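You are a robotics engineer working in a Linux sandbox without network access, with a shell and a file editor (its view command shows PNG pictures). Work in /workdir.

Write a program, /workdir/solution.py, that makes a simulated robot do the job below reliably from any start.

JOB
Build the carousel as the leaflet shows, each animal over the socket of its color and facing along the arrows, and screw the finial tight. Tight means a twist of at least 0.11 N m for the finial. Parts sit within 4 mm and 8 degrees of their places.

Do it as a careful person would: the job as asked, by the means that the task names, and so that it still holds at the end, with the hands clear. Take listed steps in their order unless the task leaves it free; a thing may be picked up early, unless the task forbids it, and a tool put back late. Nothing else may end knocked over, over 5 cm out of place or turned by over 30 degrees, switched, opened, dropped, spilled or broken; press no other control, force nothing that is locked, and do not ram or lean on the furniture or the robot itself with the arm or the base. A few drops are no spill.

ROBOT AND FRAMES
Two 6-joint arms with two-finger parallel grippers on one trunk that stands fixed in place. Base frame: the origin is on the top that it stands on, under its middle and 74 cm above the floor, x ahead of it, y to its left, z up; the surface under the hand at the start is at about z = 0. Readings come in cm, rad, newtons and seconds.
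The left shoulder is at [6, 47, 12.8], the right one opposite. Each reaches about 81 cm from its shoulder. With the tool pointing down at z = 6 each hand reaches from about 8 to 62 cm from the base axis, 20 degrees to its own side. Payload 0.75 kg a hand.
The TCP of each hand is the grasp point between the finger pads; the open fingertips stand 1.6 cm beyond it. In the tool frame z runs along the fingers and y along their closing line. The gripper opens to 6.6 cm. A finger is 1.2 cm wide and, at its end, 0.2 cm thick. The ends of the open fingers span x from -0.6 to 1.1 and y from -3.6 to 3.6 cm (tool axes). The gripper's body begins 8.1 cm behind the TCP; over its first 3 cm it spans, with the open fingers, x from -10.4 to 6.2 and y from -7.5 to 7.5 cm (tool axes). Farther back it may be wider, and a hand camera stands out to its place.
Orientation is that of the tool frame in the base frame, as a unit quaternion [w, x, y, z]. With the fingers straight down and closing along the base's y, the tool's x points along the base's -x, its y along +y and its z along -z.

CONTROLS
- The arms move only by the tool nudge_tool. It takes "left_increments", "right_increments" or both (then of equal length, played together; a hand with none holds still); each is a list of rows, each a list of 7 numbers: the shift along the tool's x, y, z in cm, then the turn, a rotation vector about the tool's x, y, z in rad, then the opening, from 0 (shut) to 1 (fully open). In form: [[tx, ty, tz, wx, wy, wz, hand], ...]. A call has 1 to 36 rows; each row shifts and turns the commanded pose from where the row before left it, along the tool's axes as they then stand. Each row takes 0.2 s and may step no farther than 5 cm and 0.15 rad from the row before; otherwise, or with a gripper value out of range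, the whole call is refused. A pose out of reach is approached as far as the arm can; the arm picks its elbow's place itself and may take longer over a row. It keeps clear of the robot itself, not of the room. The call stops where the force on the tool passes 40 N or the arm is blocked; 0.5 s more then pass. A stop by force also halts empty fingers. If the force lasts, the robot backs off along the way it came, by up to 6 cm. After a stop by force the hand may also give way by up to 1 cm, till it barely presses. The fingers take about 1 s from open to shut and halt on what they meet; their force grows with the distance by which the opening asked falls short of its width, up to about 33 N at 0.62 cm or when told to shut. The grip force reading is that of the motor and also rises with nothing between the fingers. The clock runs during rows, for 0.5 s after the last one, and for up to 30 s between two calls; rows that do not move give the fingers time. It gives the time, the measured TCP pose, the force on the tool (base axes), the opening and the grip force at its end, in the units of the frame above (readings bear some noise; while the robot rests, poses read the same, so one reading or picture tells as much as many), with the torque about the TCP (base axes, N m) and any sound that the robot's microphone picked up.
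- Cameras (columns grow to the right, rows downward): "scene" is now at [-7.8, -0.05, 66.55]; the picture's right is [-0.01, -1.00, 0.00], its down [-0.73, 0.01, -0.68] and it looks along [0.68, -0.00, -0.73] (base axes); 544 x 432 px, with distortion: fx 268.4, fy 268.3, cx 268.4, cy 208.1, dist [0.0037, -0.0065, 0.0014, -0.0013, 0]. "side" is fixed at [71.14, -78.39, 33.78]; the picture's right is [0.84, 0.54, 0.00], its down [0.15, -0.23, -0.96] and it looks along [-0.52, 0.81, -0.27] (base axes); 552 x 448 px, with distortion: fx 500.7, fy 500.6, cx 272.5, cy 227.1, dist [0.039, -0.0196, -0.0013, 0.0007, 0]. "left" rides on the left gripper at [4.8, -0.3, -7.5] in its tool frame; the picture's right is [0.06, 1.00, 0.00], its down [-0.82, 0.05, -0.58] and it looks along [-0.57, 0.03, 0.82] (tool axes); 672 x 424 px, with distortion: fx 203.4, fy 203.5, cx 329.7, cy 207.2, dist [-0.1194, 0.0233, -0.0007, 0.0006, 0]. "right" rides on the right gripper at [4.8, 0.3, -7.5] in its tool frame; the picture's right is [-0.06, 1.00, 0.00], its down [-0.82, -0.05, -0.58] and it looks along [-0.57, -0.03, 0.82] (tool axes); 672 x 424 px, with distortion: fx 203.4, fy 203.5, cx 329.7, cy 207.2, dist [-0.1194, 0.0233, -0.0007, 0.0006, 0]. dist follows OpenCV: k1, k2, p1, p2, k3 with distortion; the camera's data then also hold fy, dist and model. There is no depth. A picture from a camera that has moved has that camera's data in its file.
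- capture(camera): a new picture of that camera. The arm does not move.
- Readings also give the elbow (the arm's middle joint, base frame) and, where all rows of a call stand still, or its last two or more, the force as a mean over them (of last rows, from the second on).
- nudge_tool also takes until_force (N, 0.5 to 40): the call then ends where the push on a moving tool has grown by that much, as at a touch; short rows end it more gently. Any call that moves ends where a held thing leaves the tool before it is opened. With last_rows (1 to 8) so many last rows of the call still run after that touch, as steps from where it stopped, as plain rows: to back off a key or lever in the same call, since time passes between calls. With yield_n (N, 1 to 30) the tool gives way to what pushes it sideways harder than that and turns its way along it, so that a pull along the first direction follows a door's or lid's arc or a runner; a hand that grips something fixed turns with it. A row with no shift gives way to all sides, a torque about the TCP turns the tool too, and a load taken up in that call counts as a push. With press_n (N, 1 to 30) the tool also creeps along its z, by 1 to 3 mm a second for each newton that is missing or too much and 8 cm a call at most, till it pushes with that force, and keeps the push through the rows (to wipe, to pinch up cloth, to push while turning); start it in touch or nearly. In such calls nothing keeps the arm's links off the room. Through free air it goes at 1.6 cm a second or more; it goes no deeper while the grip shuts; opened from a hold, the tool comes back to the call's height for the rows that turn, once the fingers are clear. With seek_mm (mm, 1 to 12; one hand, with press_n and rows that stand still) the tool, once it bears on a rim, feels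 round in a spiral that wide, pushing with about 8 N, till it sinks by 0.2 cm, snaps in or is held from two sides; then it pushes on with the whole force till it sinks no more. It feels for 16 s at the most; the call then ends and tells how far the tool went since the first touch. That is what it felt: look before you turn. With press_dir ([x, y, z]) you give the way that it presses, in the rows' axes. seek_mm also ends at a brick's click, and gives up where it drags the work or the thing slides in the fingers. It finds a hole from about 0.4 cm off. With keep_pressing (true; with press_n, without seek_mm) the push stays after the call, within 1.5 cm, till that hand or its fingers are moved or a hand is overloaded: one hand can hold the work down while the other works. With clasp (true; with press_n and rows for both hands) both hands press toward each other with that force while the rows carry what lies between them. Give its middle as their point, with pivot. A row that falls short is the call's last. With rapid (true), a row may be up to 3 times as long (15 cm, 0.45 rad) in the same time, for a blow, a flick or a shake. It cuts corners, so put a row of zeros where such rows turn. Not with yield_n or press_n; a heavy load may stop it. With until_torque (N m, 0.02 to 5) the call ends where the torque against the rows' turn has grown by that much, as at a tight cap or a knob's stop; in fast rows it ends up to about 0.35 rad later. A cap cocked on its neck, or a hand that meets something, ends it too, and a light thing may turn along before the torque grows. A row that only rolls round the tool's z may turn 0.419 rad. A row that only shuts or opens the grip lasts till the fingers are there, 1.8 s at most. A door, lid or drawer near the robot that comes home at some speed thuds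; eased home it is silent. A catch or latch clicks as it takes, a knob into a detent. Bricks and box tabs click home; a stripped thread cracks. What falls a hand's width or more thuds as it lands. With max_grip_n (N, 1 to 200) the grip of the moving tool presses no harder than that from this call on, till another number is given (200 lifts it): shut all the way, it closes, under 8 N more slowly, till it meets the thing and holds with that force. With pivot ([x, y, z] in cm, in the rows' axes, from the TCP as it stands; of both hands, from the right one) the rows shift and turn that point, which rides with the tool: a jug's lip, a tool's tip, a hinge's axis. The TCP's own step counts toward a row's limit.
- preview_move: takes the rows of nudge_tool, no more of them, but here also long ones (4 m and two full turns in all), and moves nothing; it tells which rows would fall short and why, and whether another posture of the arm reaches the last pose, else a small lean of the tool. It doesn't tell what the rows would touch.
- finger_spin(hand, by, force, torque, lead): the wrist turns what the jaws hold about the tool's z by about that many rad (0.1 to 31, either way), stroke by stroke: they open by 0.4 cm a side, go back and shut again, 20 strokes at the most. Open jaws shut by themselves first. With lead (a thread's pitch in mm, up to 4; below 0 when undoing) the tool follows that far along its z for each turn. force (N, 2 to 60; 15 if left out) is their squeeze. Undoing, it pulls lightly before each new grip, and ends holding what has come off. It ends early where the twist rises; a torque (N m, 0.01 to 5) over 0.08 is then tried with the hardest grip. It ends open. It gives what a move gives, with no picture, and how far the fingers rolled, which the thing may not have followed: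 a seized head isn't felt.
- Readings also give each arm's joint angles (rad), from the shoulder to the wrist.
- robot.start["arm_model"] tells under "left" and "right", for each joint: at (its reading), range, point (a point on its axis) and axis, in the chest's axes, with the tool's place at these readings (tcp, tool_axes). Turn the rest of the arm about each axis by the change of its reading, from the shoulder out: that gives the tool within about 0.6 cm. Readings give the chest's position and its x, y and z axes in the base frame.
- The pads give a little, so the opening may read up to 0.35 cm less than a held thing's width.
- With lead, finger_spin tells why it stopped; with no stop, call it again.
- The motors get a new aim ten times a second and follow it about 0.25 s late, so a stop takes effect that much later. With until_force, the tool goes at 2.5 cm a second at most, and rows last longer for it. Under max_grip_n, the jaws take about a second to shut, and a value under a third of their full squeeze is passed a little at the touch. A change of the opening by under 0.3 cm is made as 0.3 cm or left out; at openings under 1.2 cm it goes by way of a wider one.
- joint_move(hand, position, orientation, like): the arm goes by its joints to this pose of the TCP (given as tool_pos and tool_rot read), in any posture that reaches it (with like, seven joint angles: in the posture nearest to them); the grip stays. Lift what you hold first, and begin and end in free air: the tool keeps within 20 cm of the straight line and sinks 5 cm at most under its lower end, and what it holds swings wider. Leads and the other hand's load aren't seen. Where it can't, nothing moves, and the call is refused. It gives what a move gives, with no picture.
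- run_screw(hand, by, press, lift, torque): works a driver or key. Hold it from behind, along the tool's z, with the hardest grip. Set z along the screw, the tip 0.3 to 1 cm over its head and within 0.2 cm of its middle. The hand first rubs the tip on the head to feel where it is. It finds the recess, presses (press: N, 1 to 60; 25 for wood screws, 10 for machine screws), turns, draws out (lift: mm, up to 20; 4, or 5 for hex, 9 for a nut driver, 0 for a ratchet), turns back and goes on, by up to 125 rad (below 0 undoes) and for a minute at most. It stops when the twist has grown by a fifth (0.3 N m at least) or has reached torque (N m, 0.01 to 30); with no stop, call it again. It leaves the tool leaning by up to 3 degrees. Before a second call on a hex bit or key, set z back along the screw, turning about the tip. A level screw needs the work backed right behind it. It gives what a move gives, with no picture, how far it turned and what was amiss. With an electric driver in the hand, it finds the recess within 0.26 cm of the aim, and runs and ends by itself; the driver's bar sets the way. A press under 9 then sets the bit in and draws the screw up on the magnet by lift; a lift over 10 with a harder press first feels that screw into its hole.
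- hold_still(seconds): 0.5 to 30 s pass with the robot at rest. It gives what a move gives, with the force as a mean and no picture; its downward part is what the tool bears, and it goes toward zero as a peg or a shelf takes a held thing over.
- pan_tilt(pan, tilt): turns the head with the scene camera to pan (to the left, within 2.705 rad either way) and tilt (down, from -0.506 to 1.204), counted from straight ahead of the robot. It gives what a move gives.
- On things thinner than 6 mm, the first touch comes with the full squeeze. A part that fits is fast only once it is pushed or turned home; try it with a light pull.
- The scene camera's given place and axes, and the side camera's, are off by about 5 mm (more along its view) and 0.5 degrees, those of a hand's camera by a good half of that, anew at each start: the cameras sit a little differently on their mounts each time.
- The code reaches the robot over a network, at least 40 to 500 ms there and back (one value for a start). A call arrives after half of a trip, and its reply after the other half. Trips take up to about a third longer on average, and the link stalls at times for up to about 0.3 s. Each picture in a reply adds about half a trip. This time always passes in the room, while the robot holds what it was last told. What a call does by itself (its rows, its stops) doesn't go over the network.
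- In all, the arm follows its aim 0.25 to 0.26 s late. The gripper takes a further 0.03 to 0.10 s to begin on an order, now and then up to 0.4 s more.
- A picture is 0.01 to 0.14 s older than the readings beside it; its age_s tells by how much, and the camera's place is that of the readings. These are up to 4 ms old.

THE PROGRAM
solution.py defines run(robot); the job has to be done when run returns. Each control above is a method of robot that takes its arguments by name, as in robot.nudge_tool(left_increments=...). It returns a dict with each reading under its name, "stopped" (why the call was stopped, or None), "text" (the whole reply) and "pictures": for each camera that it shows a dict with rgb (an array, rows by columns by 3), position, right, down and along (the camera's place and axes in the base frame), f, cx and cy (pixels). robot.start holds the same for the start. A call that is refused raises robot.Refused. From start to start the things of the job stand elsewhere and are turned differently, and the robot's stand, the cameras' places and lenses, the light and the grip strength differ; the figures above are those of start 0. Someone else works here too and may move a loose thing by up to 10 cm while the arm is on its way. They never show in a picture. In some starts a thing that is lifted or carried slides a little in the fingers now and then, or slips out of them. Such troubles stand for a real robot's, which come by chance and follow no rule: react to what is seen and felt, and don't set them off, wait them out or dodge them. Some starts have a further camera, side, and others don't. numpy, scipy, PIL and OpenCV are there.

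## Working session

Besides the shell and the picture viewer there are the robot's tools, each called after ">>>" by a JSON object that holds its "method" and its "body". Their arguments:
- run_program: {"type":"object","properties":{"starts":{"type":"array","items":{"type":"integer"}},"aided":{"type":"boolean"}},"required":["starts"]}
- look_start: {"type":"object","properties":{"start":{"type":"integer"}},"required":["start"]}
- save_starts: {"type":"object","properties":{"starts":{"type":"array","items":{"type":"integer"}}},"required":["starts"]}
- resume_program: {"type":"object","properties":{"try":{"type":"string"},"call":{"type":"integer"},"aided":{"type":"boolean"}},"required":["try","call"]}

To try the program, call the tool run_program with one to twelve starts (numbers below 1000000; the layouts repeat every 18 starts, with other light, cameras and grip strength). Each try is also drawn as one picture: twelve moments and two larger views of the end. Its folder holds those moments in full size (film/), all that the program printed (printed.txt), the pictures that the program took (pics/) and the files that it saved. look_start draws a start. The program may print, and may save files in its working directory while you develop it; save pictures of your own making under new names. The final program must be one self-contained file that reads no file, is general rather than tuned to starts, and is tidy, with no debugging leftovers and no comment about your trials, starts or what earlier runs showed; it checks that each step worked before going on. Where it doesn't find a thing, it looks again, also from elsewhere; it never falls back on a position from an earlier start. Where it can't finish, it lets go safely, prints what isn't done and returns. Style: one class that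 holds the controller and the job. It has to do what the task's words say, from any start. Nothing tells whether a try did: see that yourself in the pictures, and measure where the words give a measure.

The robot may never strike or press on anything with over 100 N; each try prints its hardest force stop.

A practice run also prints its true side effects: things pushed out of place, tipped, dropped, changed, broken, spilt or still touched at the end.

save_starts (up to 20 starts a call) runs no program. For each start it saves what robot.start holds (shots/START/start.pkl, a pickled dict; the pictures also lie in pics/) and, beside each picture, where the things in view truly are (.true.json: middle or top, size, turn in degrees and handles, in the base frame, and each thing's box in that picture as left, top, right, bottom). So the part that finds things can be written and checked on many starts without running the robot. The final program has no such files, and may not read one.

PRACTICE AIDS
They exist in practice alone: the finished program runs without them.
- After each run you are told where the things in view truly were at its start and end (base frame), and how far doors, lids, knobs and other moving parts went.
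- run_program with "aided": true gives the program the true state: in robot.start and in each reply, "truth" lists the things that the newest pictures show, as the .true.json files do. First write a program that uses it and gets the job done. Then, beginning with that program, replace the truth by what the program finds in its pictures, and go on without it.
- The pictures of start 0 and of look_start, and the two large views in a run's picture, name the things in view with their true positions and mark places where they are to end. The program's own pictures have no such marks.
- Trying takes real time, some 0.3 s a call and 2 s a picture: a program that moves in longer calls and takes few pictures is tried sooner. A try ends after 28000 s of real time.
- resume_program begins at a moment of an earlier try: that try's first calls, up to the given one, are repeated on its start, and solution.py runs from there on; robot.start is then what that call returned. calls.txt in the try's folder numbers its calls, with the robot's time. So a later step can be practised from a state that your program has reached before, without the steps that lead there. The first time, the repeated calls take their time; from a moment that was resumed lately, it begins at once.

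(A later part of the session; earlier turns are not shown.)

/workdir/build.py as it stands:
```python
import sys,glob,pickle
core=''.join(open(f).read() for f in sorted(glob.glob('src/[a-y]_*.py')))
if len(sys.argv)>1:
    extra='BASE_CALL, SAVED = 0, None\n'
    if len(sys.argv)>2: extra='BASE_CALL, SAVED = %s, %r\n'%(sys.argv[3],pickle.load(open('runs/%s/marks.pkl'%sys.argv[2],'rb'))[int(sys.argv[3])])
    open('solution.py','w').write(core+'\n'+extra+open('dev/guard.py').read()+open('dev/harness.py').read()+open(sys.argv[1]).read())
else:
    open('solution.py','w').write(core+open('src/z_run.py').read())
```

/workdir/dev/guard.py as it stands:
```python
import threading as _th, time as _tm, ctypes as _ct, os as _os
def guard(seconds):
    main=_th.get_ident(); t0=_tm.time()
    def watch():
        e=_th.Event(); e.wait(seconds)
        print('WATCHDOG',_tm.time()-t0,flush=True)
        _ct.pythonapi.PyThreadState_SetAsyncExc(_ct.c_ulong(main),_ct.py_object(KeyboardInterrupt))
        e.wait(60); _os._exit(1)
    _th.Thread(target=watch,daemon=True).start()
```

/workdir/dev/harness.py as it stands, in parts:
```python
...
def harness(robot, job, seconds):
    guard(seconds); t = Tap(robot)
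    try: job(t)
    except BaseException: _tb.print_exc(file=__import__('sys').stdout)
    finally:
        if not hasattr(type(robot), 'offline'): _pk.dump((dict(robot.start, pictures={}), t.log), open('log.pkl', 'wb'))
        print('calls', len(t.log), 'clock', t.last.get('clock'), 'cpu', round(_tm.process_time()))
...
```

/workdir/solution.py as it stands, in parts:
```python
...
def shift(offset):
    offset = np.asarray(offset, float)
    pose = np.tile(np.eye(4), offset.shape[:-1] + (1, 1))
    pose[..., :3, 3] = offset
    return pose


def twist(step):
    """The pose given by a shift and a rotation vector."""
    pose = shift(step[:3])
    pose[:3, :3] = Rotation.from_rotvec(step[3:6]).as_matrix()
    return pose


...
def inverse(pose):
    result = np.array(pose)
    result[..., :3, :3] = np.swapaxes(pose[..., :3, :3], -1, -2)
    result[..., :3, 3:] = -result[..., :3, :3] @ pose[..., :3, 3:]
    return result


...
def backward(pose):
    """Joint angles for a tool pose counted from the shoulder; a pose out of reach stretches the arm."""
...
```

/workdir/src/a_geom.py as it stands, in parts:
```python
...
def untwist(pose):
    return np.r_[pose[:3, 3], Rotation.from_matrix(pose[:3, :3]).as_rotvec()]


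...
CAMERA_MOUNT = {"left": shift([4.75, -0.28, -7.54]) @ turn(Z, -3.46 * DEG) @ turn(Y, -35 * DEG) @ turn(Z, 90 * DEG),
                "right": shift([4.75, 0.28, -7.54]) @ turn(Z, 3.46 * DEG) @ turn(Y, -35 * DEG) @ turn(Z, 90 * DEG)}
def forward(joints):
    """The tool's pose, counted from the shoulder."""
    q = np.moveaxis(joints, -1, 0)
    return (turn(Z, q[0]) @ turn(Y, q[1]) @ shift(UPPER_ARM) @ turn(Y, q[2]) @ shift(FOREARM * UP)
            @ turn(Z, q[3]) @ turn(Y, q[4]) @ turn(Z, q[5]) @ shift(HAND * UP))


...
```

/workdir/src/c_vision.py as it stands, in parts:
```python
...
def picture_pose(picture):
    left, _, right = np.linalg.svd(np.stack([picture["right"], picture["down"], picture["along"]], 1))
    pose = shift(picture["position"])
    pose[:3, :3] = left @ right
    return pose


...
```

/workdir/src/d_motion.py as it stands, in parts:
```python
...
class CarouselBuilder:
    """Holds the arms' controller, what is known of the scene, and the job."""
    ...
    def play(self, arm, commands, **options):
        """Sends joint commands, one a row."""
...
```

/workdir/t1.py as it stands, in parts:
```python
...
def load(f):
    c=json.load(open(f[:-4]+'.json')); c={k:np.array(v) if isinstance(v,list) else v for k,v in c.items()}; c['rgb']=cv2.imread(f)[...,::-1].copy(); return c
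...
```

View /workdir/runs/009_start4/film.png

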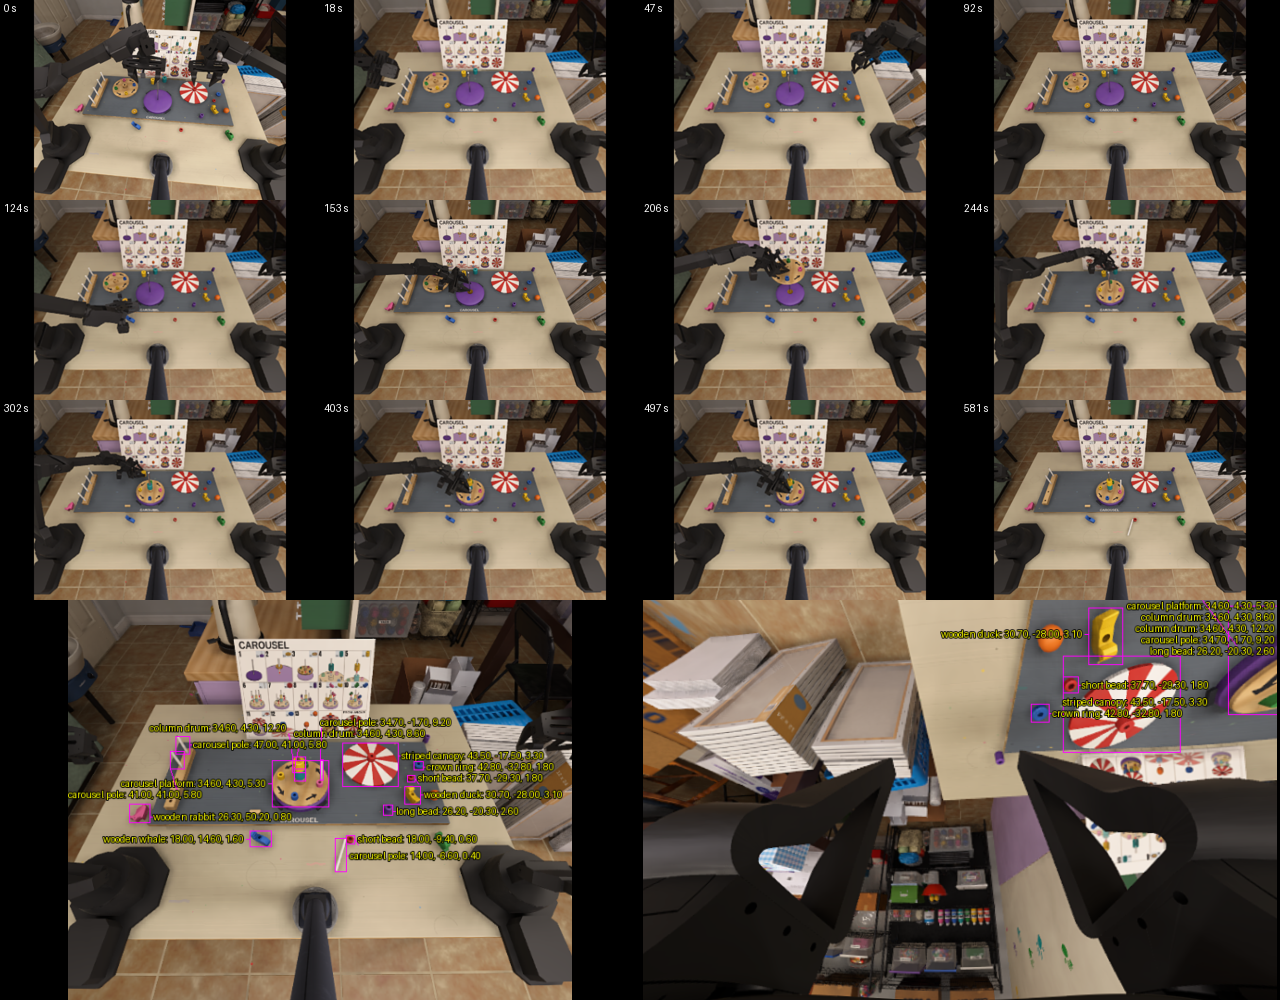

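```bash
cd /workdir && cat > t22.py <<'E'
from solution import *
import pickle,sys
def trace(d,side='left'):
    st,log=pickle.load(open(d+'/log.pkl','rb')); sh=shift([6,47 if side=='left' else -47,12.8])
    def P(x):
        w,a,b,c=x[side+'_tool_rot']; p=shift(x[side+'_tool_pos']); p[:3,:3]=Rotation.from_quat([a,b,c,w]).as_matrix(); return inverse(sh)@p
    cmd=P(st); out=[]
    for i,(n,k,x) in enumerate(log):
        if n=='nudge_tool' and side+'_increments' in k:
            way=[]
            for r in k[side+'_increments']: cmd=cmd@twist(np.array(r[:6])); way.append(backward(cmd))
            out.append((i+1,np.array(way),backward(P(x)),np.array(x[side+'_joint angles'])[[0,1,3,4,5,6]],x))
    return out
if __name__=='__main__':
  np.set_printoptions(precision=1,suppress=True,linewidth=200,formatter={'float':lambda v:'%6.1f'%v})
  T=trace(sys.argv[1]); a,b=int(sys.argv[2]),int(sys.argv[3])
  for p,t in zip(T,T[1:]):
    if a<=t[0]<=b: print(t[0],'%2d'%len(t[1]),'dcmd',(t[1][-1]-p[1][-1])*1e3,'dread',(t[2]-p[2])*1e3,'err',(t[2]-t[1][-1])*1e3)
E
python3 t22.py runs/009_start4 58 150
```

```text
58  2 dcmd [   0.0   80.3   22.5   47.5  -57.6  -89.3] dread [  -2.9   83.2   18.9   49.1  -55.8  -92.2] err [   2.1  -10.6  -10.9   -2.4   10.0   -6.1]
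59  2 dcmd [   5.7   51.4   16.1   36.3  -37.3  -65.4] dread [   1.5   51.2   17.2   35.6  -41.9  -57.1] err [  -2.1  -10.7   -9.8   -3.0    5.3    2.2]
60  2 dcmd [   0.0    0.0    0.0    0.0    0.0    0.0] dread [   1.3    2.9    2.5    3.6    1.0   -3.6] err [  -0.9   -7.8   -7.3    0.6    6.3   -1.4]
61  4 dcmd [   0.0 -152.9  -52.9  -97.9  106.1  176.0] dread [  -1.0 -134.8  -37.0  -91.6   95.7  171.4] err [  -1.9   10.3    8.6    6.9   -4.1   -6.0]
63 36 dcmd [ 524.3   34.9 -599.5 -1429.9  -66.0 -2659.0] dread [ 526.5   14.9 -597.5 -1436.4  -54.0 -2644.4] err [   0.3   -9.7   10.6    0.5    7.8    8.5]
64  6 dcmd [  83.8   49.9   27.1 -239.1 -117.8 -425.9] dread [  85.7   52.4    7.2 -236.5 -114.9 -435.9] err [   2.2   -7.2   -9.4    3.1   10.7   -1.4]
66  4 dcmd [  59.4  -77.3   73.2  -67.4   21.1   98.4] dread [  59.0  -55.3   80.7  -72.1    6.5   97.3] err [   1.9   14.8   -1.9   -1.5   -3.9   -2.4]
68  2 dcmd [  -0.0   35.2    8.8   -7.9  -23.6   20.8] dread [  -0.9   11.1    7.1   -7.7  -12.8   23.2] err [   1.0   -9.3   -3.5   -1.4    6.9   -0.1]
69  3 dcmd [   0.0    0.0   -0.0   21.6   17.0   -0.0] dread [  -0.3    0.8    1.7   15.7    6.4   -0.9] err [   0.7   -8.5   -1.8   -7.3   -3.8   -1.0]
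70  5 dcmd [  -0.0    0.0   -0.0   -7.2   -3.8    0.0] dread [   0.8    1.8    1.5   -8.9   -5.9    3.0] err [   1.5   -6.7   -0.3   -9.0   -5.8    2.0]
71  5 dcmd [   0.0   -0.0    0.0   -2.3    1.3    0.0] dread [   0.9   -0.3    3.9   -3.0   -0.4    0.9] err [   2.4   -7.0    3.6   -9.7   -7.5    2.8]
72  5 dcmd [   0.0    0.0   -0.0   -6.4   -1.6   -0.0] dread [   0.1    1.8    1.6   -8.7   -2.5    7.0] err [   2.5   -5.2    5.2  -12.0   -8.4    9.8]
73  4 dcmd [   0.0   20.0   -0.0    0.0   -0.0   -0.0] dread [   1.8   16.2    0.4    6.6    5.9   -7.6] err [   4.3   -9.0    5.6   -5.4   -2.5    2.3]
74 19 dcmd [  -8.4  226.9  244.5 -477.7 -266.5  624.6] dread [  -7.3  224.8  232.9 -467.6 -263.6  616.4] err [   5.3  -11.1   -6.0    4.7    0.4   -5.9]
76  2 dcmd [   0.0   -0.0    0.0    0.0    0.0    0.0] dread [  -2.7    3.0    0.2   -8.1    2.5    2.9] err [   2.6   -8.1   -5.8   -3.4    2.9   -3.0]
77  4 dcmd [   3.0 -109.5  -52.0  162.1   50.5 -198.2] dread [  -0.7  -84.2  -36.3  149.7   47.8 -184.7] err [  -1.1   17.2    9.9  -15.8    0.2   10.5]
80 17 dcmd [  24.5 -163.7 -227.4 1387.7  642.5  149.5] dread [  25.7 -199.9 -231.3 1393.5  637.6  141.1] err [   0.1  -19.0    5.9  -10.0   -4.7    2.1]
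82 11 dcmd [ 650.1  116.7  -51.6 -793.3  139.1 1614.7] dread [ 655.2  128.0  -38.0 -794.0  139.0 1619.0] err [   5.2   -7.7   19.5  -10.8   -4.8    6.4]
84 19 dcmd [-789.5   46.0  306.4 1465.5 -383.1  899.8] dread [-793.0   41.5  280.9 1461.5 -375.0  888.6] err [   1.7  -12.2   -6.0  -14.8    3.3   -4.8]
86  2 dcmd [  14.5   67.0   34.4   32.6  -42.9  -86.9] dread [   7.6   69.6   34.0   38.5  -45.8  -85.7] err [  -5.1   -9.6   -6.4   -8.9    0.4   -3.7]
87  2 dcmd [  -0.0   41.1   13.9   23.6  -29.2  -45.0] dread [   0.1   38.6   16.3   22.1  -31.5  -43.0] err [  -5.0  -12.0   -4.0  -10.4   -1.9   -1.6]
88  2 dcmd [   0.0    0.0    0.0    0.0    0.0    0.0] dread [   0.5    2.9   -1.1   -1.0    1.1   -7.9] err [  -4.5   -9.1   -5.1  -11.4   -0.8   -9.5]
89  5 dcmd [   0.0 -126.9  -58.8  -82.7   97.6  141.8] dread [   0.7 -105.0  -40.2  -78.7   89.2  148.2] err [  -3.9   12.7   13.5   -7.4   -9.1   -3.1]
91 36 dcmd [ -80.4 -101.7 -703.5 -968.1   93.4 -2998.0] dread [ -74.2 -124.0 -704.3 -955.5  108.4 -2996.4] err [   2.4   -9.6   12.8    5.2    5.9   -1.5]
92 13 dcmd [ -19.7  215.7    8.6 -271.7 -348.2 -847.6] dread [ -21.0  247.0   -2.3 -273.5 -350.0 -846.3] err [   1.0   21.6    1.8    3.5    4.0   -0.3]
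94 11 dcmd [ 107.9 -355.5  485.5 -145.1  -95.1  194.6] dread [ 102.2 -360.5  481.8 -143.2  -98.5  187.7] err [  -4.6   16.6   -1.8    5.4    0.6   -7.2]
95  2 dcmd [  -8.4   31.0    3.7   -1.9   15.4    6.9] dread [  -1.6    2.1    6.7   -7.1    8.3   11.5] err [   2.2  -12.3    1.2    0.3   -6.5   -2.5]
97  2 dcmd [ -30.0  -35.3   36.8  100.5  -89.6 -156.6] dread [ -28.0   -9.2   38.5   87.5  -82.5 -142.4] err [   4.2   13.8    2.8  -12.8    0.6   11.7]
98  4 dcmd [   0.0   -0.0    0.0   -5.2   20.3    0.0] dread [  -0.4   -2.6    0.2   -1.8   17.4   -7.5] err [   3.7   11.2    3.0   -9.4   -2.3    4.2]
99  4 dcmd [   0.0   -0.0    0.0   -0.0   -9.8    0.0] dread [  -2.5   -1.5    3.1    4.1  -21.0   -0.8] err [   1.2    9.7    6.2   -5.3  -13.5    3.4]
100  3 dcmd [  -0.0    0.0    0.0   -0.0    5.3    0.0] dread [  -0.3   -0.7    0.1    4.3   14.7   -6.8] err [   0.9    9.0    6.3   -1.0   -4.1   -3.4]
101  5 dcmd [   0.0    0.0   -0.0    6.6   -9.9   -0.0] dread [  -0.5    0.3   -1.5    7.1  -10.9   -2.7] err [   0.4    9.3    4.7   -0.5   -5.2   -6.1]
102  4 dcmd [  -0.0    0.0   -0.0   -6.0    3.0    0.0] dread [  -0.4   -0.6   -0.5  -13.4    0.6   11.0] err [   0.0    8.7    4.3   -7.9   -7.7    4.9]
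103  4 dcmd [   0.0   -0.0    0.0    8.3    3.2    0.0] dread [  -0.9   -0.9    2.6   11.6    2.0   -5.1] err [  -0.9    7.9    6.8   -4.6   -8.9   -0.2]
104  4 dcmd [  -0.0    0.0   -0.0   -1.6   -3.2    0.0] dread [   0.5   -0.7    0.3  -15.5    0.9    8.1] err [  -0.4    7.2    7.1  -18.5   -4.7    7.9]
105  4 dcmd [   0.0   -0.0    0.0   11.6   -4.1    0.0] dread [  -1.0    0.3   -1.2   27.7   -7.2  -13.0] err [  -1.4    7.5    5.9   -2.3   -7.9   -5.1]
106  8 dcmd [  -0.0   47.4    0.0    0.0   -0.0   -0.0] dread [   0.8   12.6   -9.4   -4.1    2.4    0.1] err [  -0.6  -27.3   -3.5   -6.5   -5.4   -5.1]
107  5 dcmd [  -0.0  -43.7   -0.0    0.0   -0.0   -0.0] dread [   0.2   -1.5   -0.9    0.8    6.7    6.3] err [  -0.4   14.9   -4.5   -5.7    1.3    1.2]
108  4 dcmd [   0.0    0.0   -0.0   -5.2   16.2    0.0] dread [   0.1   -4.9    6.0  -13.6    4.8    1.8] err [  -0.3   10.1    1.6  -14.1  -10.1    3.1]
109  5 dcmd [  -0.0    0.0    0.0    7.6   -6.3    0.0] dread [  -1.0    0.2   -2.7   17.2    0.6   -4.3] err [  -1.3   10.2   -1.1   -4.6   -3.2   -1.3]
110  5 dcmd [   0.0    0.0   -0.0   -4.2   -3.7    0.0] dread [  -1.3   -0.6    0.5   -2.6   -1.8   -4.3] err [  -2.6    9.6   -0.6   -3.0   -1.3   -5.6]
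111  4 dcmd [  -0.0    0.0    0.0    2.8   -3.4   -0.0] dread [   2.0   -0.8    1.4   -4.3   -5.2    9.9] err [  -0.6    8.9    0.8  -10.1   -3.1    4.3]
112  4 dcmd [   0.0    0.0   -0.0    0.0    1.1    0.0] dread [   0.0   -0.7    0.6    2.9    0.1   -1.6] err [  -0.5    8.2    1.4   -7.2   -4.1    2.7]
113  3 dcmd [  -0.0   -0.0    0.0   -1.7   -0.0    0.0] dread [  -0.6    0.3   -0.1   -6.6    6.3    5.2] err [  -1.2    8.5    1.4  -12.1    2.3    7.8]
114  4 dcmd [   0.0   -0.0   -0.0    3.9   -0.1   -0.0] dread [  -0.9   -0.2   -0.7   12.9   -8.5  -12.8] err [  -2.1    8.3    0.7   -3.1   -6.1   -5.0]
115  4 dcmd [   0.0    0.0   -0.0   -4.6    2.3    0.0] dread [   0.3   -0.4    0.8   -5.9    0.8    1.7] err [  -1.8    7.9    1.5   -4.4   -7.6   -3.3]
116  8 dcmd [   0.0   45.0    0.0   -0.0   -0.0    0.0] dread [  -4.0   27.0    1.9    3.0    1.8   -2.3] err [  -5.8  -10.1    3.3   -1.4   -5.9   -5.6]
117 20 dcmd [   1.8  230.7  299.3 -891.5 -435.0  936.3] dread [   2.1  221.8  287.7 -881.9 -425.2  934.5] err [  -5.5  -19.0   -8.2    8.2    4.0   -7.4]
119  2 dcmd [   0.0    0.0    0.0    0.0    0.0    0.0] dread [  -1.1    6.3    0.4  -17.7   -7.9    9.5] err [  -6.5  -12.7   -7.8   -9.5   -3.9    2.1]
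120  5 dcmd [  -2.5 -115.5  -69.2  390.0   74.0 -410.7] dread [   1.2  -85.0  -56.9  385.9   73.7 -407.3] err [  -2.9   17.8    4.5  -13.7   -4.3    5.5]
123 11 dcmd [ 229.2  164.9 -271.9  221.5  152.9 -182.3] dread [ 227.4  138.3 -286.3  238.8  167.1 -196.2] err [  -4.7   -8.9   -9.9    3.7    9.9   -8.4]
125  9 dcmd [-234.6  132.3  -89.3 1313.2  -74.9 -194.3] dread [-235.5  136.3  -80.9 1291.0  -69.6 -182.2] err [  -5.5   -4.9   -1.5  -18.6   15.1    3.7]
127  4 dcmd [  41.5  -80.3 -106.4 -250.3  464.0   -0.0] dread [  39.9  -51.4 -101.5 -227.3  446.1  -11.3] err [  -7.0   24.1    3.3    4.5   -2.7   -7.6]
129 11 dcmd [ 465.5   85.7   86.0 -1340.9   62.3  939.3] dread [ 466.2   55.9   73.6 -1351.9   75.9  943.2] err [  -6.4   -5.7   -9.1   -6.6   10.8   -3.7]
131  5 dcmd [-292.8  160.3 -306.8  287.3 -308.6 -697.0] dread [-293.2  162.9 -294.7  285.7 -311.6 -697.8] err [  -6.8   -3.1    3.0   -8.2    7.9   -4.5]
133  2 dcmd [  12.9   36.8   56.3  -93.8  -56.9  109.8] dread [  13.3   37.0   39.4  -81.2  -58.8  101.7] err [  -6.4   -2.9  -13.9    4.4    6.0  -12.7]
134  2 dcmd [ -14.4   -0.0    0.0   -0.0   13.9  -15.8] dread [ -11.5   -0.4    5.3   -1.9    4.7  -12.0] err [  -3.6   -3.4   -8.6    2.5   -3.2   -8.8]
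135  2 dcmd [  11.2    0.0  -15.1   11.4  -14.8   20.1] dread [   7.8    0.2   -2.9    8.6   -2.9   14.7] err [  -7.0   -3.1    3.5   -0.3    8.7  -14.3]
136  1 dcmd [ -10.6    0.0   -1.4  -19.3    0.0  -18.6] dread [  -4.7    0.7   -4.3  -14.6    1.1  -16.5] err [  -1.1   -2.4    0.7    4.4    9.8  -12.2]
137  3 dcmd [  -0.0   30.4   34.9  -44.6  -34.3   82.6] dread [  -1.4   27.5   22.1  -48.5  -36.3   80.4] err [  -2.5   -5.3  -12.0    0.5    7.8  -14.4]
138  1 dcmd [   7.9    2.4  -19.3   15.9    0.0  -21.8] dread [   1.4    1.5   -1.7   17.3   -1.2  -21.5] err [  -9.0   -6.2    5.6    2.0    6.6  -14.0]
139  2 dcmd [   0.0    0.0    0.0    0.0    0.0    0.0] dread [   1.9    0.3   -0.3   -5.7   -1.1    9.6] err [  -7.1   -6.0    5.3   -3.7    5.5   -4.4]
140  5 dcmd [  -0.0  -96.7  -49.9  115.4  102.1 -134.0] dread [  -0.4  -64.7  -47.4  118.3   90.8 -137.3] err [  -7.4   26.1    7.8   -0.8   -5.8   -7.7]
142 36 dcmd [-340.2 -373.1   80.0  924.1  278.6 3279.5] dread [-334.3 -378.5   60.7  920.7  295.1 3280.9] err [  -1.6   20.6  -11.5   -4.2   10.7   -6.3]
143 11 dcmd [-118.4 -105.5  158.7  247.5  -38.3 1269.7] dread [-120.8 -110.0  166.0  254.8  -45.2 1258.4] err [  -4.0   16.1   -4.2    3.1    3.7  -17.6]
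145  3 dcmd [ -14.9  -68.5   99.8   15.4   -9.9  -49.4] dread [ -14.2  -68.4   94.5   11.6   -5.7  -33.8] err [  -3.4   16.3   -9.5   -0.7    7.9   -2.0]
147  3 dcmd [   8.5   30.8   17.1    0.0  -14.4   -6.8] dread [   2.9    6.7   16.6    3.8  -14.0  -12.5] err [  -8.9   -7.8  -10.0    3.1    8.3   -7.7]
148  3 dcmd [   0.0    0.0    0.0  -18.1   15.5    0.0] dread [   0.0    0.7    2.3   -3.9    2.6   -0.8] err [  -8.9   -7.2   -7.6   17.3   -4.6   -8.5]
149  4 dcmd [   0.0   -0.0    0.0   -4.5   -2.1    0.0] dread [   3.0   -0.0    0.6  -13.8    2.0    1.8] err [  -5.9   -7.2   -7.0    8.0   -0.6   -6.7]
150  4 dcmd [  -0.0   -0.0    0.0    0.0   -7.1   -0.0] dread [   2.8    1.6    0.3   -5.8   -6.7    1.1] err [  -3.1   -5.6   -6.7    2.2   -0.2   -5.6]
```

```bash
cd /workdir && cat > t23.py <<'E'
from t22 import *
np.set_printoptions(precision=1,suppress=True,linewidth=200,formatter={'float':lambda v:'%6.1f'%v})
d='runs/009_start4'; T=trace(d)
for p,t in zip(T,T[1:]):
    if 97<=t[0]<=116 or 68<=t[0]<=73: print(t[0],'dcmd',(t[1][-1]-p[1][-1])*1e3,'dJ',(t[3]-p[3])*1e3,'J-pose',(t[3]-t[2])*1e3,'q5 %.2f'%t[2][4])
st,log=pickle.load(open(d+'/log.pkl','rb')); sh=shift([6,47,12.8]); R=[]
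for t in T:
    if t[0]<len(log) and log[t[0]][0]=='capture' and 'left' in log[t[0]][2]['pictures']:
        pic=log[t[0]][2]['pictures']['left']; q=backward(inverse(sh)@picture_pose(pic)@inverse(CAMERA_MOUNT['left']))
        R.append(np.r_[untwist(inverse(forward(q))@forward(t[2])),untwist(inverse(forward(q))@forward(t[3])),untwist(inverse(forward(t[2]))@forward(t[3]))])
np.set_printoptions(formatter={'float':lambda v:'%6.2f'%v})
R=np.array(R)*np.tile([10,10,10,1e3,1e3,1e3],3); print(len(R)); print(R.mean(0)); print(R.std(0)); print(pic)
E
python3 t23.py
```

```text
68 dcmd [  -0.0   35.2    8.8   -7.9  -23.6   20.8] dJ [   0.0   12.0    7.0   10.0  -12.0  -25.0] J-pose [1438.2    0.3   -0.4 1718.5    0.6 3824.3] q5 0.90
69 dcmd [   0.0    0.0   -0.0   21.6   17.0   -0.0] dJ [   0.0    0.0    4.0  -15.0    5.0    0.0] J-pose [1438.5   -0.5    1.9 1687.9   -0.8 3825.2] q5 0.91
70 dcmd [  -0.0    0.0   -0.0   -7.2   -3.8    0.0] dJ [   0.0    2.0    0.0    8.0   -4.0   -2.0] J-pose [1437.7   -0.3    0.3 1704.8    1.1 3820.2] q5 0.90
71 dcmd [   0.0   -0.0    0.0   -2.3    1.3    0.0] dJ [  -2.0    2.0    3.0    4.0   -1.0   -1.0] J-pose [1434.8    2.0   -0.6 1711.8    0.5 3818.4] q5 0.90
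72 dcmd [   0.0    0.0   -0.0   -6.4   -1.6   -0.0] dJ [   2.0    0.0    4.0    7.0   -6.0   -6.0] J-pose [1436.7    0.2    1.9 1727.6   -3.1 3805.4] q5 0.90
73 dcmd [   0.0   20.0   -0.0    0.0   -0.0   -0.0] dJ [  -2.0   16.0   -2.0   -7.0    9.0    9.0] J-pose [1432.9   -0.0   -0.5 1713.9    0.0 3822.0] q5 0.90
97 dcmd [ -30.0  -35.3   36.8  100.5  -89.6 -156.6] dJ [  28.0  -10.0   38.0  -87.0  -82.0  144.0] J-pose [1704.4   -0.5   -0.2  868.1    0.1 5202.9] q5 0.69
98 dcmd [   0.0   -0.0    0.0   -5.2   20.3    0.0] dJ [   1.0   -2.0    2.0    1.0   16.0    5.0] J-pose [1705.9    0.0    1.6  870.9   -1.3 5215.4] q5 0.71
99 dcmd [   0.0   -0.0    0.0   -0.0   -9.8    0.0] dJ [   2.0   -2.0    0.0   -5.0  -19.0    3.0] J-pose [1710.4   -0.4   -1.5  861.8    0.7 5219.2] q5 0.69
100 dcmd [  -0.0    0.0    0.0   -0.0    5.3    0.0] dJ [   2.0    0.0    0.0   -5.0   14.0    9.0] J-pose [1712.7    0.3   -1.6  852.5   -0.1 5235.0] q5 0.70
101 dcmd [   0.0    0.0   -0.0    6.6   -9.9   -0.0] dJ [   0.0    0.0    0.0   -5.0  -13.0    0.0] J-pose [1713.2   -0.0   -0.1  840.4   -2.1 5237.7] q5 0.69
102 dcmd [  -0.0    0.0   -0.0   -6.0    3.0    0.0] dJ [   0.0    0.0    0.0   14.0    0.0  -12.0] J-pose [1713.6    0.5    0.4  867.8   -2.7 5214.7] q5 0.69
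103 dcmd [   0.0   -0.0    0.0    8.3    3.2    0.0] dJ [   2.0   -1.0    2.0  -16.0    6.0    9.0] J-pose [1716.5    0.4   -0.2  840.2    1.4 5228.8] q5 0.69
104 dcmd [  -0.0    0.0   -0.0   -1.6   -3.2    0.0] dJ [  -2.0    0.0    0.0   16.0    0.0   -9.0] J-pose [1714.0    1.0   -0.5  871.7    0.4 5211.7] q5 0.69
105 dcmd [   0.0   -0.0    0.0   11.6   -4.1    0.0] dJ [   0.0    0.0    0.0  -23.0   -7.0   10.0] J-pose [1715.0    0.8    0.8  821.0    0.6 5234.7] q5 0.69
106 dcmd [  -0.0   47.4    0.0    0.0   -0.0   -0.0] dJ [   0.0   12.0   -9.0    2.0    0.0    0.0] J-pose [1714.2    0.1    1.2  827.1   -1.8 5234.6] q5 0.69
107 dcmd [  -0.0  -43.7   -0.0    0.0   -0.0   -0.0] dJ [   0.0   -2.0   -2.0   -2.0    7.0   -3.0] J-pose [1713.9   -0.4    0.1  824.3   -1.5 5225.3] q5 0.70
108 dcmd [   0.0    0.0   -0.0   -5.2   16.2    0.0] dJ [   0.0   -3.0    6.0   12.0    5.0   -2.0] J-pose [1713.9    1.5    0.1  849.9   -1.3 5221.5] q5 0.70
109 dcmd [  -0.0    0.0    0.0    7.6   -6.3    0.0] dJ [   0.0   -2.0    0.0  -12.0   -2.0    0.0] J-pose [1714.9   -0.7    2.8  820.7   -3.9 5225.9] q5 0.70
110 dcmd [   0.0    0.0   -0.0   -4.2   -3.7    0.0] dJ [   2.0    0.0    0.0    3.0    0.0    2.0] J-pose [1718.2   -0.1    2.2  826.3   -2.1 5232.2] q5 0.70
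111 dcmd [  -0.0    0.0    0.0    2.8   -3.4   -0.0] dJ [   0.0    0.0    0.0   -1.0   -5.0   -2.0] J-pose [1716.1    0.7    0.8  829.6   -1.9 5220.3] q5 0.69
112 dcmd [   0.0    0.0   -0.0    0.0    1.1    0.0] dJ [   0.0    0.0    0.0   -4.0    0.0    2.0] J-pose [1716.1    1.3    0.2  822.7   -2.1 5223.9] q5 0.70
113 dcmd [  -0.0   -0.0    0.0   -1.7   -0.0    0.0] dJ [   0.0   -2.0    0.0    7.0    7.0   -5.0] J-pose [1716.8   -1.0    0.3  836.3   -1.4 5213.8] q5 0.70
114 dcmd [   0.0   -0.0   -0.0    3.9   -0.1   -0.0] dJ [   0.0    0.0    0.0   -9.0   -9.0    7.0] J-pose [1717.7   -0.8    0.9  814.4   -1.9 5233.6] q5 0.69
115 dcmd [   0.0    0.0   -0.0   -4.6    2.3    0.0] dJ [   0.0    0.0    1.0    6.0    2.0    0.0] J-pose [1717.4   -0.3    1.2  826.3   -0.7 5231.9] q5 0.69
116 dcmd [   0.0   45.0    0.0   -0.0   -0.0    0.0] dJ [   3.0   28.0    0.0   -4.0    3.0    1.0] J-pose [1724.4    0.7   -0.7  819.3    0.6 5235.2] q5 0.70
59
[  0.02  -0.08  -0.12   0.07   0.85   0.52 -235.74 -190.72 -233.60 294.84   1.37 -197.32 -236.04 -190.59 -233.07 294.66   0.65 -198.14]
[  0.36   0.34   0.33   1.49   1.80   1.55 294.44 412.95 266.55 1291.67   2.01 1493.29 294.22 412.77 266.58 1291.61   1.56 1493.21]
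{'position': array([ 32.44,  -0.20,  22.71]), 'right': array([  0.08,  -1.00,   0.06]), 'down': array([ -0.99,  -0.08,  -0.14]), 'along': array([  0.14,  -0.05,  -0.99]), 'f': 203.4, 'cx': 329.7, 'cy': 207.2, 'fy': 203.5, 'dist': array([ -0.12,   0.02,  -0.00,   0.00,   0.00]), 'model': 'radial', 'age_s': 0.055}
```

```bash
cd /workdir && cat > dev/e4.py <<'E'
def job(r):
    b = CarouselBuilder(r); arm = b.arms[0]
    np.set_printoptions(formatter={'float':lambda v:'%5.1f'%v})
    J = lambda: np.array(r.last['left_joint angles'])[[0,1,3,4,5,6]] * [-1,1,1,-1,1,-1] * 1e3
    b.play(arm, (arm.command + [0,-.04,0,0,0,0])[None])
    c0 = arm.command.copy(); j0 = J(); print(c0 * 1e3)
    def go(tag, *rows):
        b.play(arm, np.array(rows)); print(tag, (arm.command - c0) * 1e3, '|', J() - j0)
    for i in range(5): go('still', c0)
    for i in range(3): go('still5', *[c0] * 5)
    for j in (3, 4, 5, 0, 2, 1):
        for s in (3, 6, 9, 12, 15, 18, 21, 24, 27, 30, 26, 22, 18, 14, 10, 6, 3, 0):
            go('j%d' % j, c0 + np.eye(6)[j] * s * 1e-3 * (-1 if j == 1 else 1))
    for j in (3, 4):
        for i in range(6):
            e = np.eye(6)[j]; go('back%d' % j, c0 - .03 * e, c0 - .03 * e, c0 - .015 * e, c0)
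def run(robot): harness(robot, job, 300)
E
python3 build.py dev/e4.py
```

```text
(no output)
```

>>> {"method": "resume_program", "body": {"try": "009_start4", "call": 64, "aided": true}}

```text
start 4: the program ran to its end; ended at 255 s after 129 calls; force stops 0; side effects: none; picture: runs/010_start4/film.png
truly, at the start (base frame, cm): brass washer middle [26.0, 17.0, 2.2], turned -90.0 degrees; carousel platform middle [43.5, 26.5, 2.7], turned -70.0 degrees; column drum middle [51.5, 1.5, 3.0], turned 163.0 degrees; column drum middle [49.2, 9.0, 3.0], turned -90.0 degrees; striped canopy middle [43.5, -17.5, 3.3], turned -90.0 degrees; crown ring middle [42.8, -32.8, 1.8], turned 177.0 degrees; carousel pole middle [29.0, 41.0, 5.8], turned -90.0 degrees; short bead middle [18.0, -9.4, 0.6], turned 19.0 degrees; wooden duck middle [30.7, -28.0, 3.1], turned 24.0 degrees; carousel pole middle [35.0, 41.0, 5.8], turned -90.0 degrees; long bead middle [26.2, -20.3, 2.6], turned 179.0 degrees; wooden whale middle [18.0, 14.6, 1.6], turned -119.0 degrees; carousel pole middle [41.0, 41.0, 5.8], turned -90.0 degrees; short bead middle [37.7, -29.3, 1.8], turned 21.0 degrees; wooden rabbit middle [26.3, 50.2, 0.8], turned -177.0 degrees; carousel pole middle [47.0, 41.0, 5.8], turned -90.0 degrees
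truly, at the end (base frame, cm): brass washer middle [33.9, 2.0, 3.6], turned 164.0 degrees; carousel platform middle [43.5, 26.5, 2.7], turned -70.0 degrees; column drum middle [51.5, 1.5, 3.0], turned 163.0 degrees; column drum middle [49.2, 9.0, 3.0], turned -90.0 degrees; striped canopy middle [43.5, -17.5, 3.3], turned -90.0 degrees; crown ring middle [42.8, -32.8, 1.8], turned 177.0 degrees; carousel pole middle [29.0, 41.0, 5.8], turned -90.0 degrees; short bead middle [18.0, -9.4, 0.6], turned 19.0 degrees; wooden duck middle [30.7, -28.0, 3.1], turned 24.0 degrees; carousel pole middle [35.0, 41.0, 5.8], turned -90.0 degrees; long bead middle [26.2, -20.3, 2.6], turned 179.0 degrees; wooden whale middle [18.0, 14.6, 1.6], turned -119.0 degrees; carousel pole middle [41.0, 41.0, 5.8], turned -90.0 degrees; short bead middle [37.7, -29.3, 1.8], turned 21.0 degrees; wooden rabbit middle [26.3, 50.2, 0.8], turned -177.0 degrees; carousel pole middle [47.0, 41.0, 5.8], turned -90.0 degrees
-5.0]
j1 [  0.0  -3.0   0.0   0.0   0.0   0.0] | [  0.0 -16.0   7.0   3.0   2.0  -5.0]
j1 [  0.0  -6.0   0.0   0.0   0.0   0.0] | [  0.0 -16.0   7.0   1.0   2.0  -5.0]
j1 [  0.0  -9.0   0.0   0.0   0.0   0.0] | [  0.0 -16.0   5.0   5.0   2.0  -5.0]
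j1 [  0.0 -12.0   0.0   0.0   0.0   0.0] | [  0.0 -16.0   5.0   1.0   2.0  -2.0]
j1 [  0.0 -15.0   0.0   0.0   0.0   0.0] | [  0.0 -18.0   5.0   1.0   2.0  -2.0]
j1 [  0.0 -18.0   0.0   0.0   0.0   0.0] | [  0.0 -18.0   3.0   1.0   4.0  -4.0]
j1 [  0.0 -21.0   0.0   0.0   0.0   0.0] | [  0.0 -20.0   3.0   1.0   4.0  -2.0]
j1 [  0.0 -24.0   0.0   0.0   0.0   0.0] | [  0.0 -23.0   3.0   3.0   4.0  -2.0]
j1 [  0.0 -27.0   0.0   0.0   0.0   0.0] | [  0.0 -27.0   1.0   5.0   5.0  -4.0]
j1 [  0.0 -30.0   0.0   0.0   0.0   0.0] | [  0.0 -28.0   1.0   3.0   5.0  -4.0]
j1 [  0.0 -26.0   0.0   0.0   0.0   0.0] | [  0.0 -28.0   1.0   1.0   5.0   2.0]
j1 [  0.0 -22.0   0.0   0.0   0.0   0.0] | [  0.0 -28.0   1.0  -2.0   4.0   5.0]
j1 [  0.0 -18.0   0.0   0.0   0.0   0.0] | [  0.0 -28.0   1.0  -2.0   2.0   0.0]
j1 [  0.0 -14.0   0.0   0.0   0.0   0.0] | [  0.0 -28.0   1.0   0.0   0.0   2.0]
j1 [  0.0 -10.0   0.0   0.0   0.0   0.0] | [  0.0 -28.0   1.0   0.0   0.0   3.0]
j1 [  0.0  -6.0   0.0   0.0   0.0   0.0] | [  0.0 -28.0   1.0   0.0  -5.0   2.0]
j1 [  0.0  -3.0   0.0   0.0   0.0   0.0] | [  0.0 -28.0   1.0   0.0  -2.0  -2.0]
j1 [  0.0   0.0   0.0   0.0   0.0   0.0] | [  0.0 -27.0   1.0   0.0  -2.0   0.0]
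back3 [  0.0   0.0   0.0   0.0   0.0   0.0] | [  0.0 -25.0   1.0  -4.0  -3.0  -2.0]
back3 [  0.0   0.0   0.0   0.0   0.0   0.0] | [  0.0 -25.0   1.0   0.0  -2.0  -5.0]
back3 [  0.0   0.0   0.0   0.0   0.0   0.0] | [  0.0 -25.0   1.0  -2.0   0.0  -4.0]
back3 [  0.0   0.0   0.0   0.0   0.0   0.0] | [  0.0 -23.0   1.0  -6.0   0.0   2.0]
back3 [  0.0   0.0   0.0   0.0   0.0   0.0] | [  0.0 -23.0   1.0   3.0   0.0  -7.0]
back3 [  0.0   0.0   0.0   0.0   0.0   0.0] | [  0.0 -23.0   1.0  -6.0   4.0   0.0]
back4 [  0.0   0.0   0.0   0.0   0.0   0.0] | [  0.0 -23.0   1.0   3.0  -5.0  -2.0]
back4 [  0.0   0.0   0.0   0.0   0.0   0.0] | [  0.0 -23.0   1.0   3.0  -7.0  -2.0]
back4 [  0.0   0.0   0.0   0.0   0.0   0.0] | [  0.0 -23.0   1.0   1.0   0.0   2.0]
back4 [  0.0   0.0   0.0   0.0   0.0   0.0] | [  0.0 -23.0   1.0  -2.0  -2.0   0.0]
back4 [  0.0   0.0   0.0   0.0   0.0   0.0] | [  0.0 -23.0   1.0   1.0  -9.0  -2.0]
back4 [  0.0   0.0   0.0   0.0   0.0   0.0] | [  0.0 -23.0   1.0   0.0  -2.0   0.0]
calls 129 clock 254.9 cpu 1
```

```bash
cd /workdir && head -102 runs/010_start4/printed.txt | sed 's/\.0//g' | tr -s ' '
```

```text
[-777.2 139.1 1588 -778.5 907.1 -2034]
still [ 0 0 0 0 0 0] | [ 0 -2 1 0 -2 0]
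still [ 0 0 0 0 0 0] | [ 0 -2 1 0 -2 0]
still [ 0 0 0 0 0 0] | [ 0 -2 1 0 -2 0]
still [ 0 0 0 0 0 0] | [ 0 -2 1 0 -2 0]
still [ 0 0 0 0 0 0] | [ 0 -4 1 0 -2 0]
still5 [ 0 0 0 0 0 0] | [ 0 -4 3 0 -2 0]
still5 [ 0 0 0 0 0 0] | [ 0 -4 3 0 -2 0]
still5 [ 0 0 0 0 0 0] | [ 0 -6 3 0 -2 0]
j3 [ 0 0 0 3 0 0] | [ 0 -6 3 0 -2 0]
j3 [ 0 0 0 6 0 0] | [ 0 -6 3 0 -2 0]
j3 [ 0 0 0 9 0 0] | [ 0 -6 3 7 -2 2]
j3 [ 0 0 0 12 0 0] | [ 0 -6 3 8 -2 2]
j3 [ 0 0 0 15 0 0] | [ 0 -6 3 8 -2 2]
j3 [ 0 0 0 18 0 0] | [ 0 -7 3 15 -2 2]
j3 [ 0 0 0 21 0 0] | [ 0 -7 3 15 -2 2]
j3 [ 0 0 0 24 0 0] | [ 0 -7 3 15 -2 2]
j3 [ 0 0 0 27 0 0] | [ 0 -7 3 22 -2 2]
j3 [ 0 0 0 30 0 0] | [ 0 -7 3 22 -2 2]
j3 [ 0 0 0 26 0 0] | [ 0 -7 3 22 -2 2]
j3 [ 0 0 0 22 0 0] | [ 0 -7 3 21 -2 2]
j3 [ 0 0 0 18 0 0] | [ 0 -9 3 21 -2 2]
j3 [ 0 0 0 14 0 0] | [ 0 -9 3 19 4 0]
j3 [ 0 0 0 10 0 0] | [ 0 -9 3 10 -2 0]
j3 [ 0 0 0 6 0 0] | [ 0 -9 3 10 -2 0]
j3 [ 0 0 0 3 0 0] | [ 0 -9 3 7 0 0]
j3 [ 0 0 0 0 0 0] | [ 0 -9 3 7 2 0]
j4 [ 0 0 0 0 3 0] | [ 0 -9 3 7 2 -2]
j4 [ 0 0 0 0 6 0] | [ 0 -9 1 7 2 -2]
j4 [ 0 0 0 0 9 0] | [ 0 -9 1 0 2 -2]
j4 [ 0 0 0 0 12 0] | [ 0 -11 3 0 2 -2]
j4 [ 0 0 0 0 15 0] | [ 0 -11 3 0 14 -2]
j4 [ 0 0 0 0 18 0] | [ 0 -11 3 0 14 -2]
j4 [ 0 0 0 0 21 0] | [ 0 -11 3 0 14 -2]
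j4 [ 0 0 0 0 24 0] | [ 0 -11 3 0 14 -2]
j4 [ 0 0 0 0 27 0] | [ 0 -11 3 0 26 -2]
j4 [ 0 0 0 0 30 0] | [ 0 -11 3 0 26 -2]
j4 [ 0 0 0 0 26 0] | [ 0 -11 3 0 26 -2]
j4 [ 0 0 0 0 22 0] | [ 0 -11 3 0 26 -2]
j4 [ 0 0 0 0 18 0] | [ 0 -11 1 0 21 -2]
j4 [ 0 0 0 0 14 0] | [ 0 -11 1 0 16 -2]
j4 [ 0 0 0 0 10 0] | [ 0 -11 1 0 16 -2]
j4 [ 0 0 0 0 6 0] | [ 0 -13 3 0 4 0]
j4 [ 0 0 0 0 3 0] | [ 0 -13 3 0 2 -2]
j4 [ 0 0 0 0 0 0] | [ 0 -13 3 0 2 -2]
j5 [ 0 0 0 0 0 3] | [ 0 -13 3 0 2 -2]
j5 [ 0 0 0 0 0 6] | [ 0 -13 3 0 2 -2]
j5 [ 0 0 0 0 0 9] | [ 0 -13 3 0 -3 7]
j5 [ 0 0 0 0 0 12] | [ 0 -13 3 3 -3 5]
j5 [ 0 0 0 0 0 15] | [ 0 -13 3 3 -3 5]
j5 [ 0 0 0 0 0 18] | [ 0 -13 1 -6 -3 21]
j5 [ 0 0 0 0 0 21] | [ 0 -13 3 -2 -3 19]
j5 [ 0 0 0 0 0 24] | [ 0 -13 3 -2 -3 19]
j5 [ 0 0 0 0 0 27] | [ 0 -13 3 0 -3 19]
j5 [ 0 0 0 0 0 30] | [ 0 -14 3 3 -3 24]
j5 [ 0 0 0 0 0 26] | [ 0 -14 3 5 -3 24]
j5 [ 0 0 0 0 0 22] | [ 0 -14 3 -2 -3 24]
j5 [ 0 0 0 0 0 18] | [ 0 -14 3 0 -3 14]
j5 [ 0 0 0 0 0 14] | [ 0 -14 3 0 -3 14]
j5 [ 0 0 0 0 0 10] | [ 0 -14 3 0 -3 14]
j5 [ 0 0 0 0 0 6] | [ 0 -14 3 1 -3 3]
j5 [ 0 0 0 0 0 3] | [ 0 -14 3 3 -3 2]
j5 [ 0 0 0 0 0 0] | [ 0 -14 3 3 -3 2]
j0 [ 3 0 0 0 0 0] | [ 0 -14 1 5 -3 -7]
j0 [ 6 0 0 0 0 0] | [ 2 -14 1 5 -2 -7]
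j0 [ 9 0 0 0 0 0] | [ 6 -14 1 5 0 -7]
j0 [ 12 0 0 0 0 0] | [ 7 -14 1 0 -3 -2]
j0 [ 15 0 0 0 0 0] | [ 13 -14 1 0 -3 0]
j0 [ 18 0 0 0 0 0] | [ 14 -14 1 -4 -3 3]
j0 [ 21 0 0 0 0 0] | [ 20 -14 1 -4 -3 3]
j0 [ 24 0 0 0 0 0] | [ 25 -14 1 -4 0 3]
j0 [ 27 0 0 0 0 0] | [ 25 -14 3 -2 -2 3]
j0 [ 30 0 0 0 0 0] | [ 25 -14 3 -2 -2 2]
j0 [ 26 0 0 0 0 0] | [ 27 -14 3 -2 -2 3]
j0 [ 22 0 0 0 0 0] | [ 23 -14 3 0 -5 0]
j0 [ 18 0 0 0 0 0] | [ 23 -14 3 0 0 0]
j0 [ 14 0 0 0 0 0] | [ 20 -16 3 0 0 0]
j0 [ 10 0 0 0 0 0] | [ 13 -16 3 0 0 -4]
j0 [ 6 0 0 0 0 0] | [ 9 -16 3 3 0 -4]
j0 [ 3 0 0 0 0 0] | [ 4 -16 3 3 0 -5]
j0 [ 0 0 0 0 0 0] | [ 0 -16 3 5 -3 -9]
j2 [ 0 0 3 0 0 0] | [ 0 -16 3 5 0 -9]
j2 [ 0 0 6 0 0 0] | [ 0 -16 3 1 4 -4]
j2 [ 0 0 9 0 0 0] | [ 0 -16 5 -2 4 3]
j2 [ 0 0 12 0 0 0] | [ 0 -16 7 3 2 -4]
j2 [ 0 0 15 0 0 0] | [ 0 -16 8 5 2 -5]
j2 [ 0 0 18 0 0 0] | [ 0 -16 14 3 -2 -2]
j2 [ 0 0 21 0 0 0] | [ 0 -16 17 0 -2 3]
j2 [ 0 0 24 0 0 0] | [ 0 -16 22 0 4 -2]
j2 [ 0 0 27 0 0 0] | [ 0 -16 22 0 5 -2]
j2 [ 0 0 30 0 0 0] | [ 0 -16 24 0 5 2]
j2 [ 0 0 26 0 0 0] | [ 0 -16 24 0 5 0]
j2 [ 0 0 22 0 0 0] | [ 0 -16 24 3 4 -4]
j2 [ 0 0 18 0 0 0] | [ 0 -16 24 1 4 0]
j2 [ 0 0 14 0 0 0] | [ 0 -16 19 1 4 0]
j2 [ 0 0 10 0 0 0] | [ 0 -16 17 1 2 -2]
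j2 [ 0 0 6 0 0 0] | [ 0 -16 17 1 2 -7]
j2 [ 0 0 3 0 0 0] | [ 0 -16 12 1 0 -5]
j2 [ 0 0 0 0 0 0] | [ 0 -16 8 3 2 -5]
j1 [ 0 -3 0 0 0 0] | [ 0 -16 7 3 2 -5]
j1 [ 0 -6 0 0 0 0] | [ 0 -16 7 1 2 -5]
j1 [ 0 -9 0 0 0 0] | [ 0 -16 5 5 2 -5]
```

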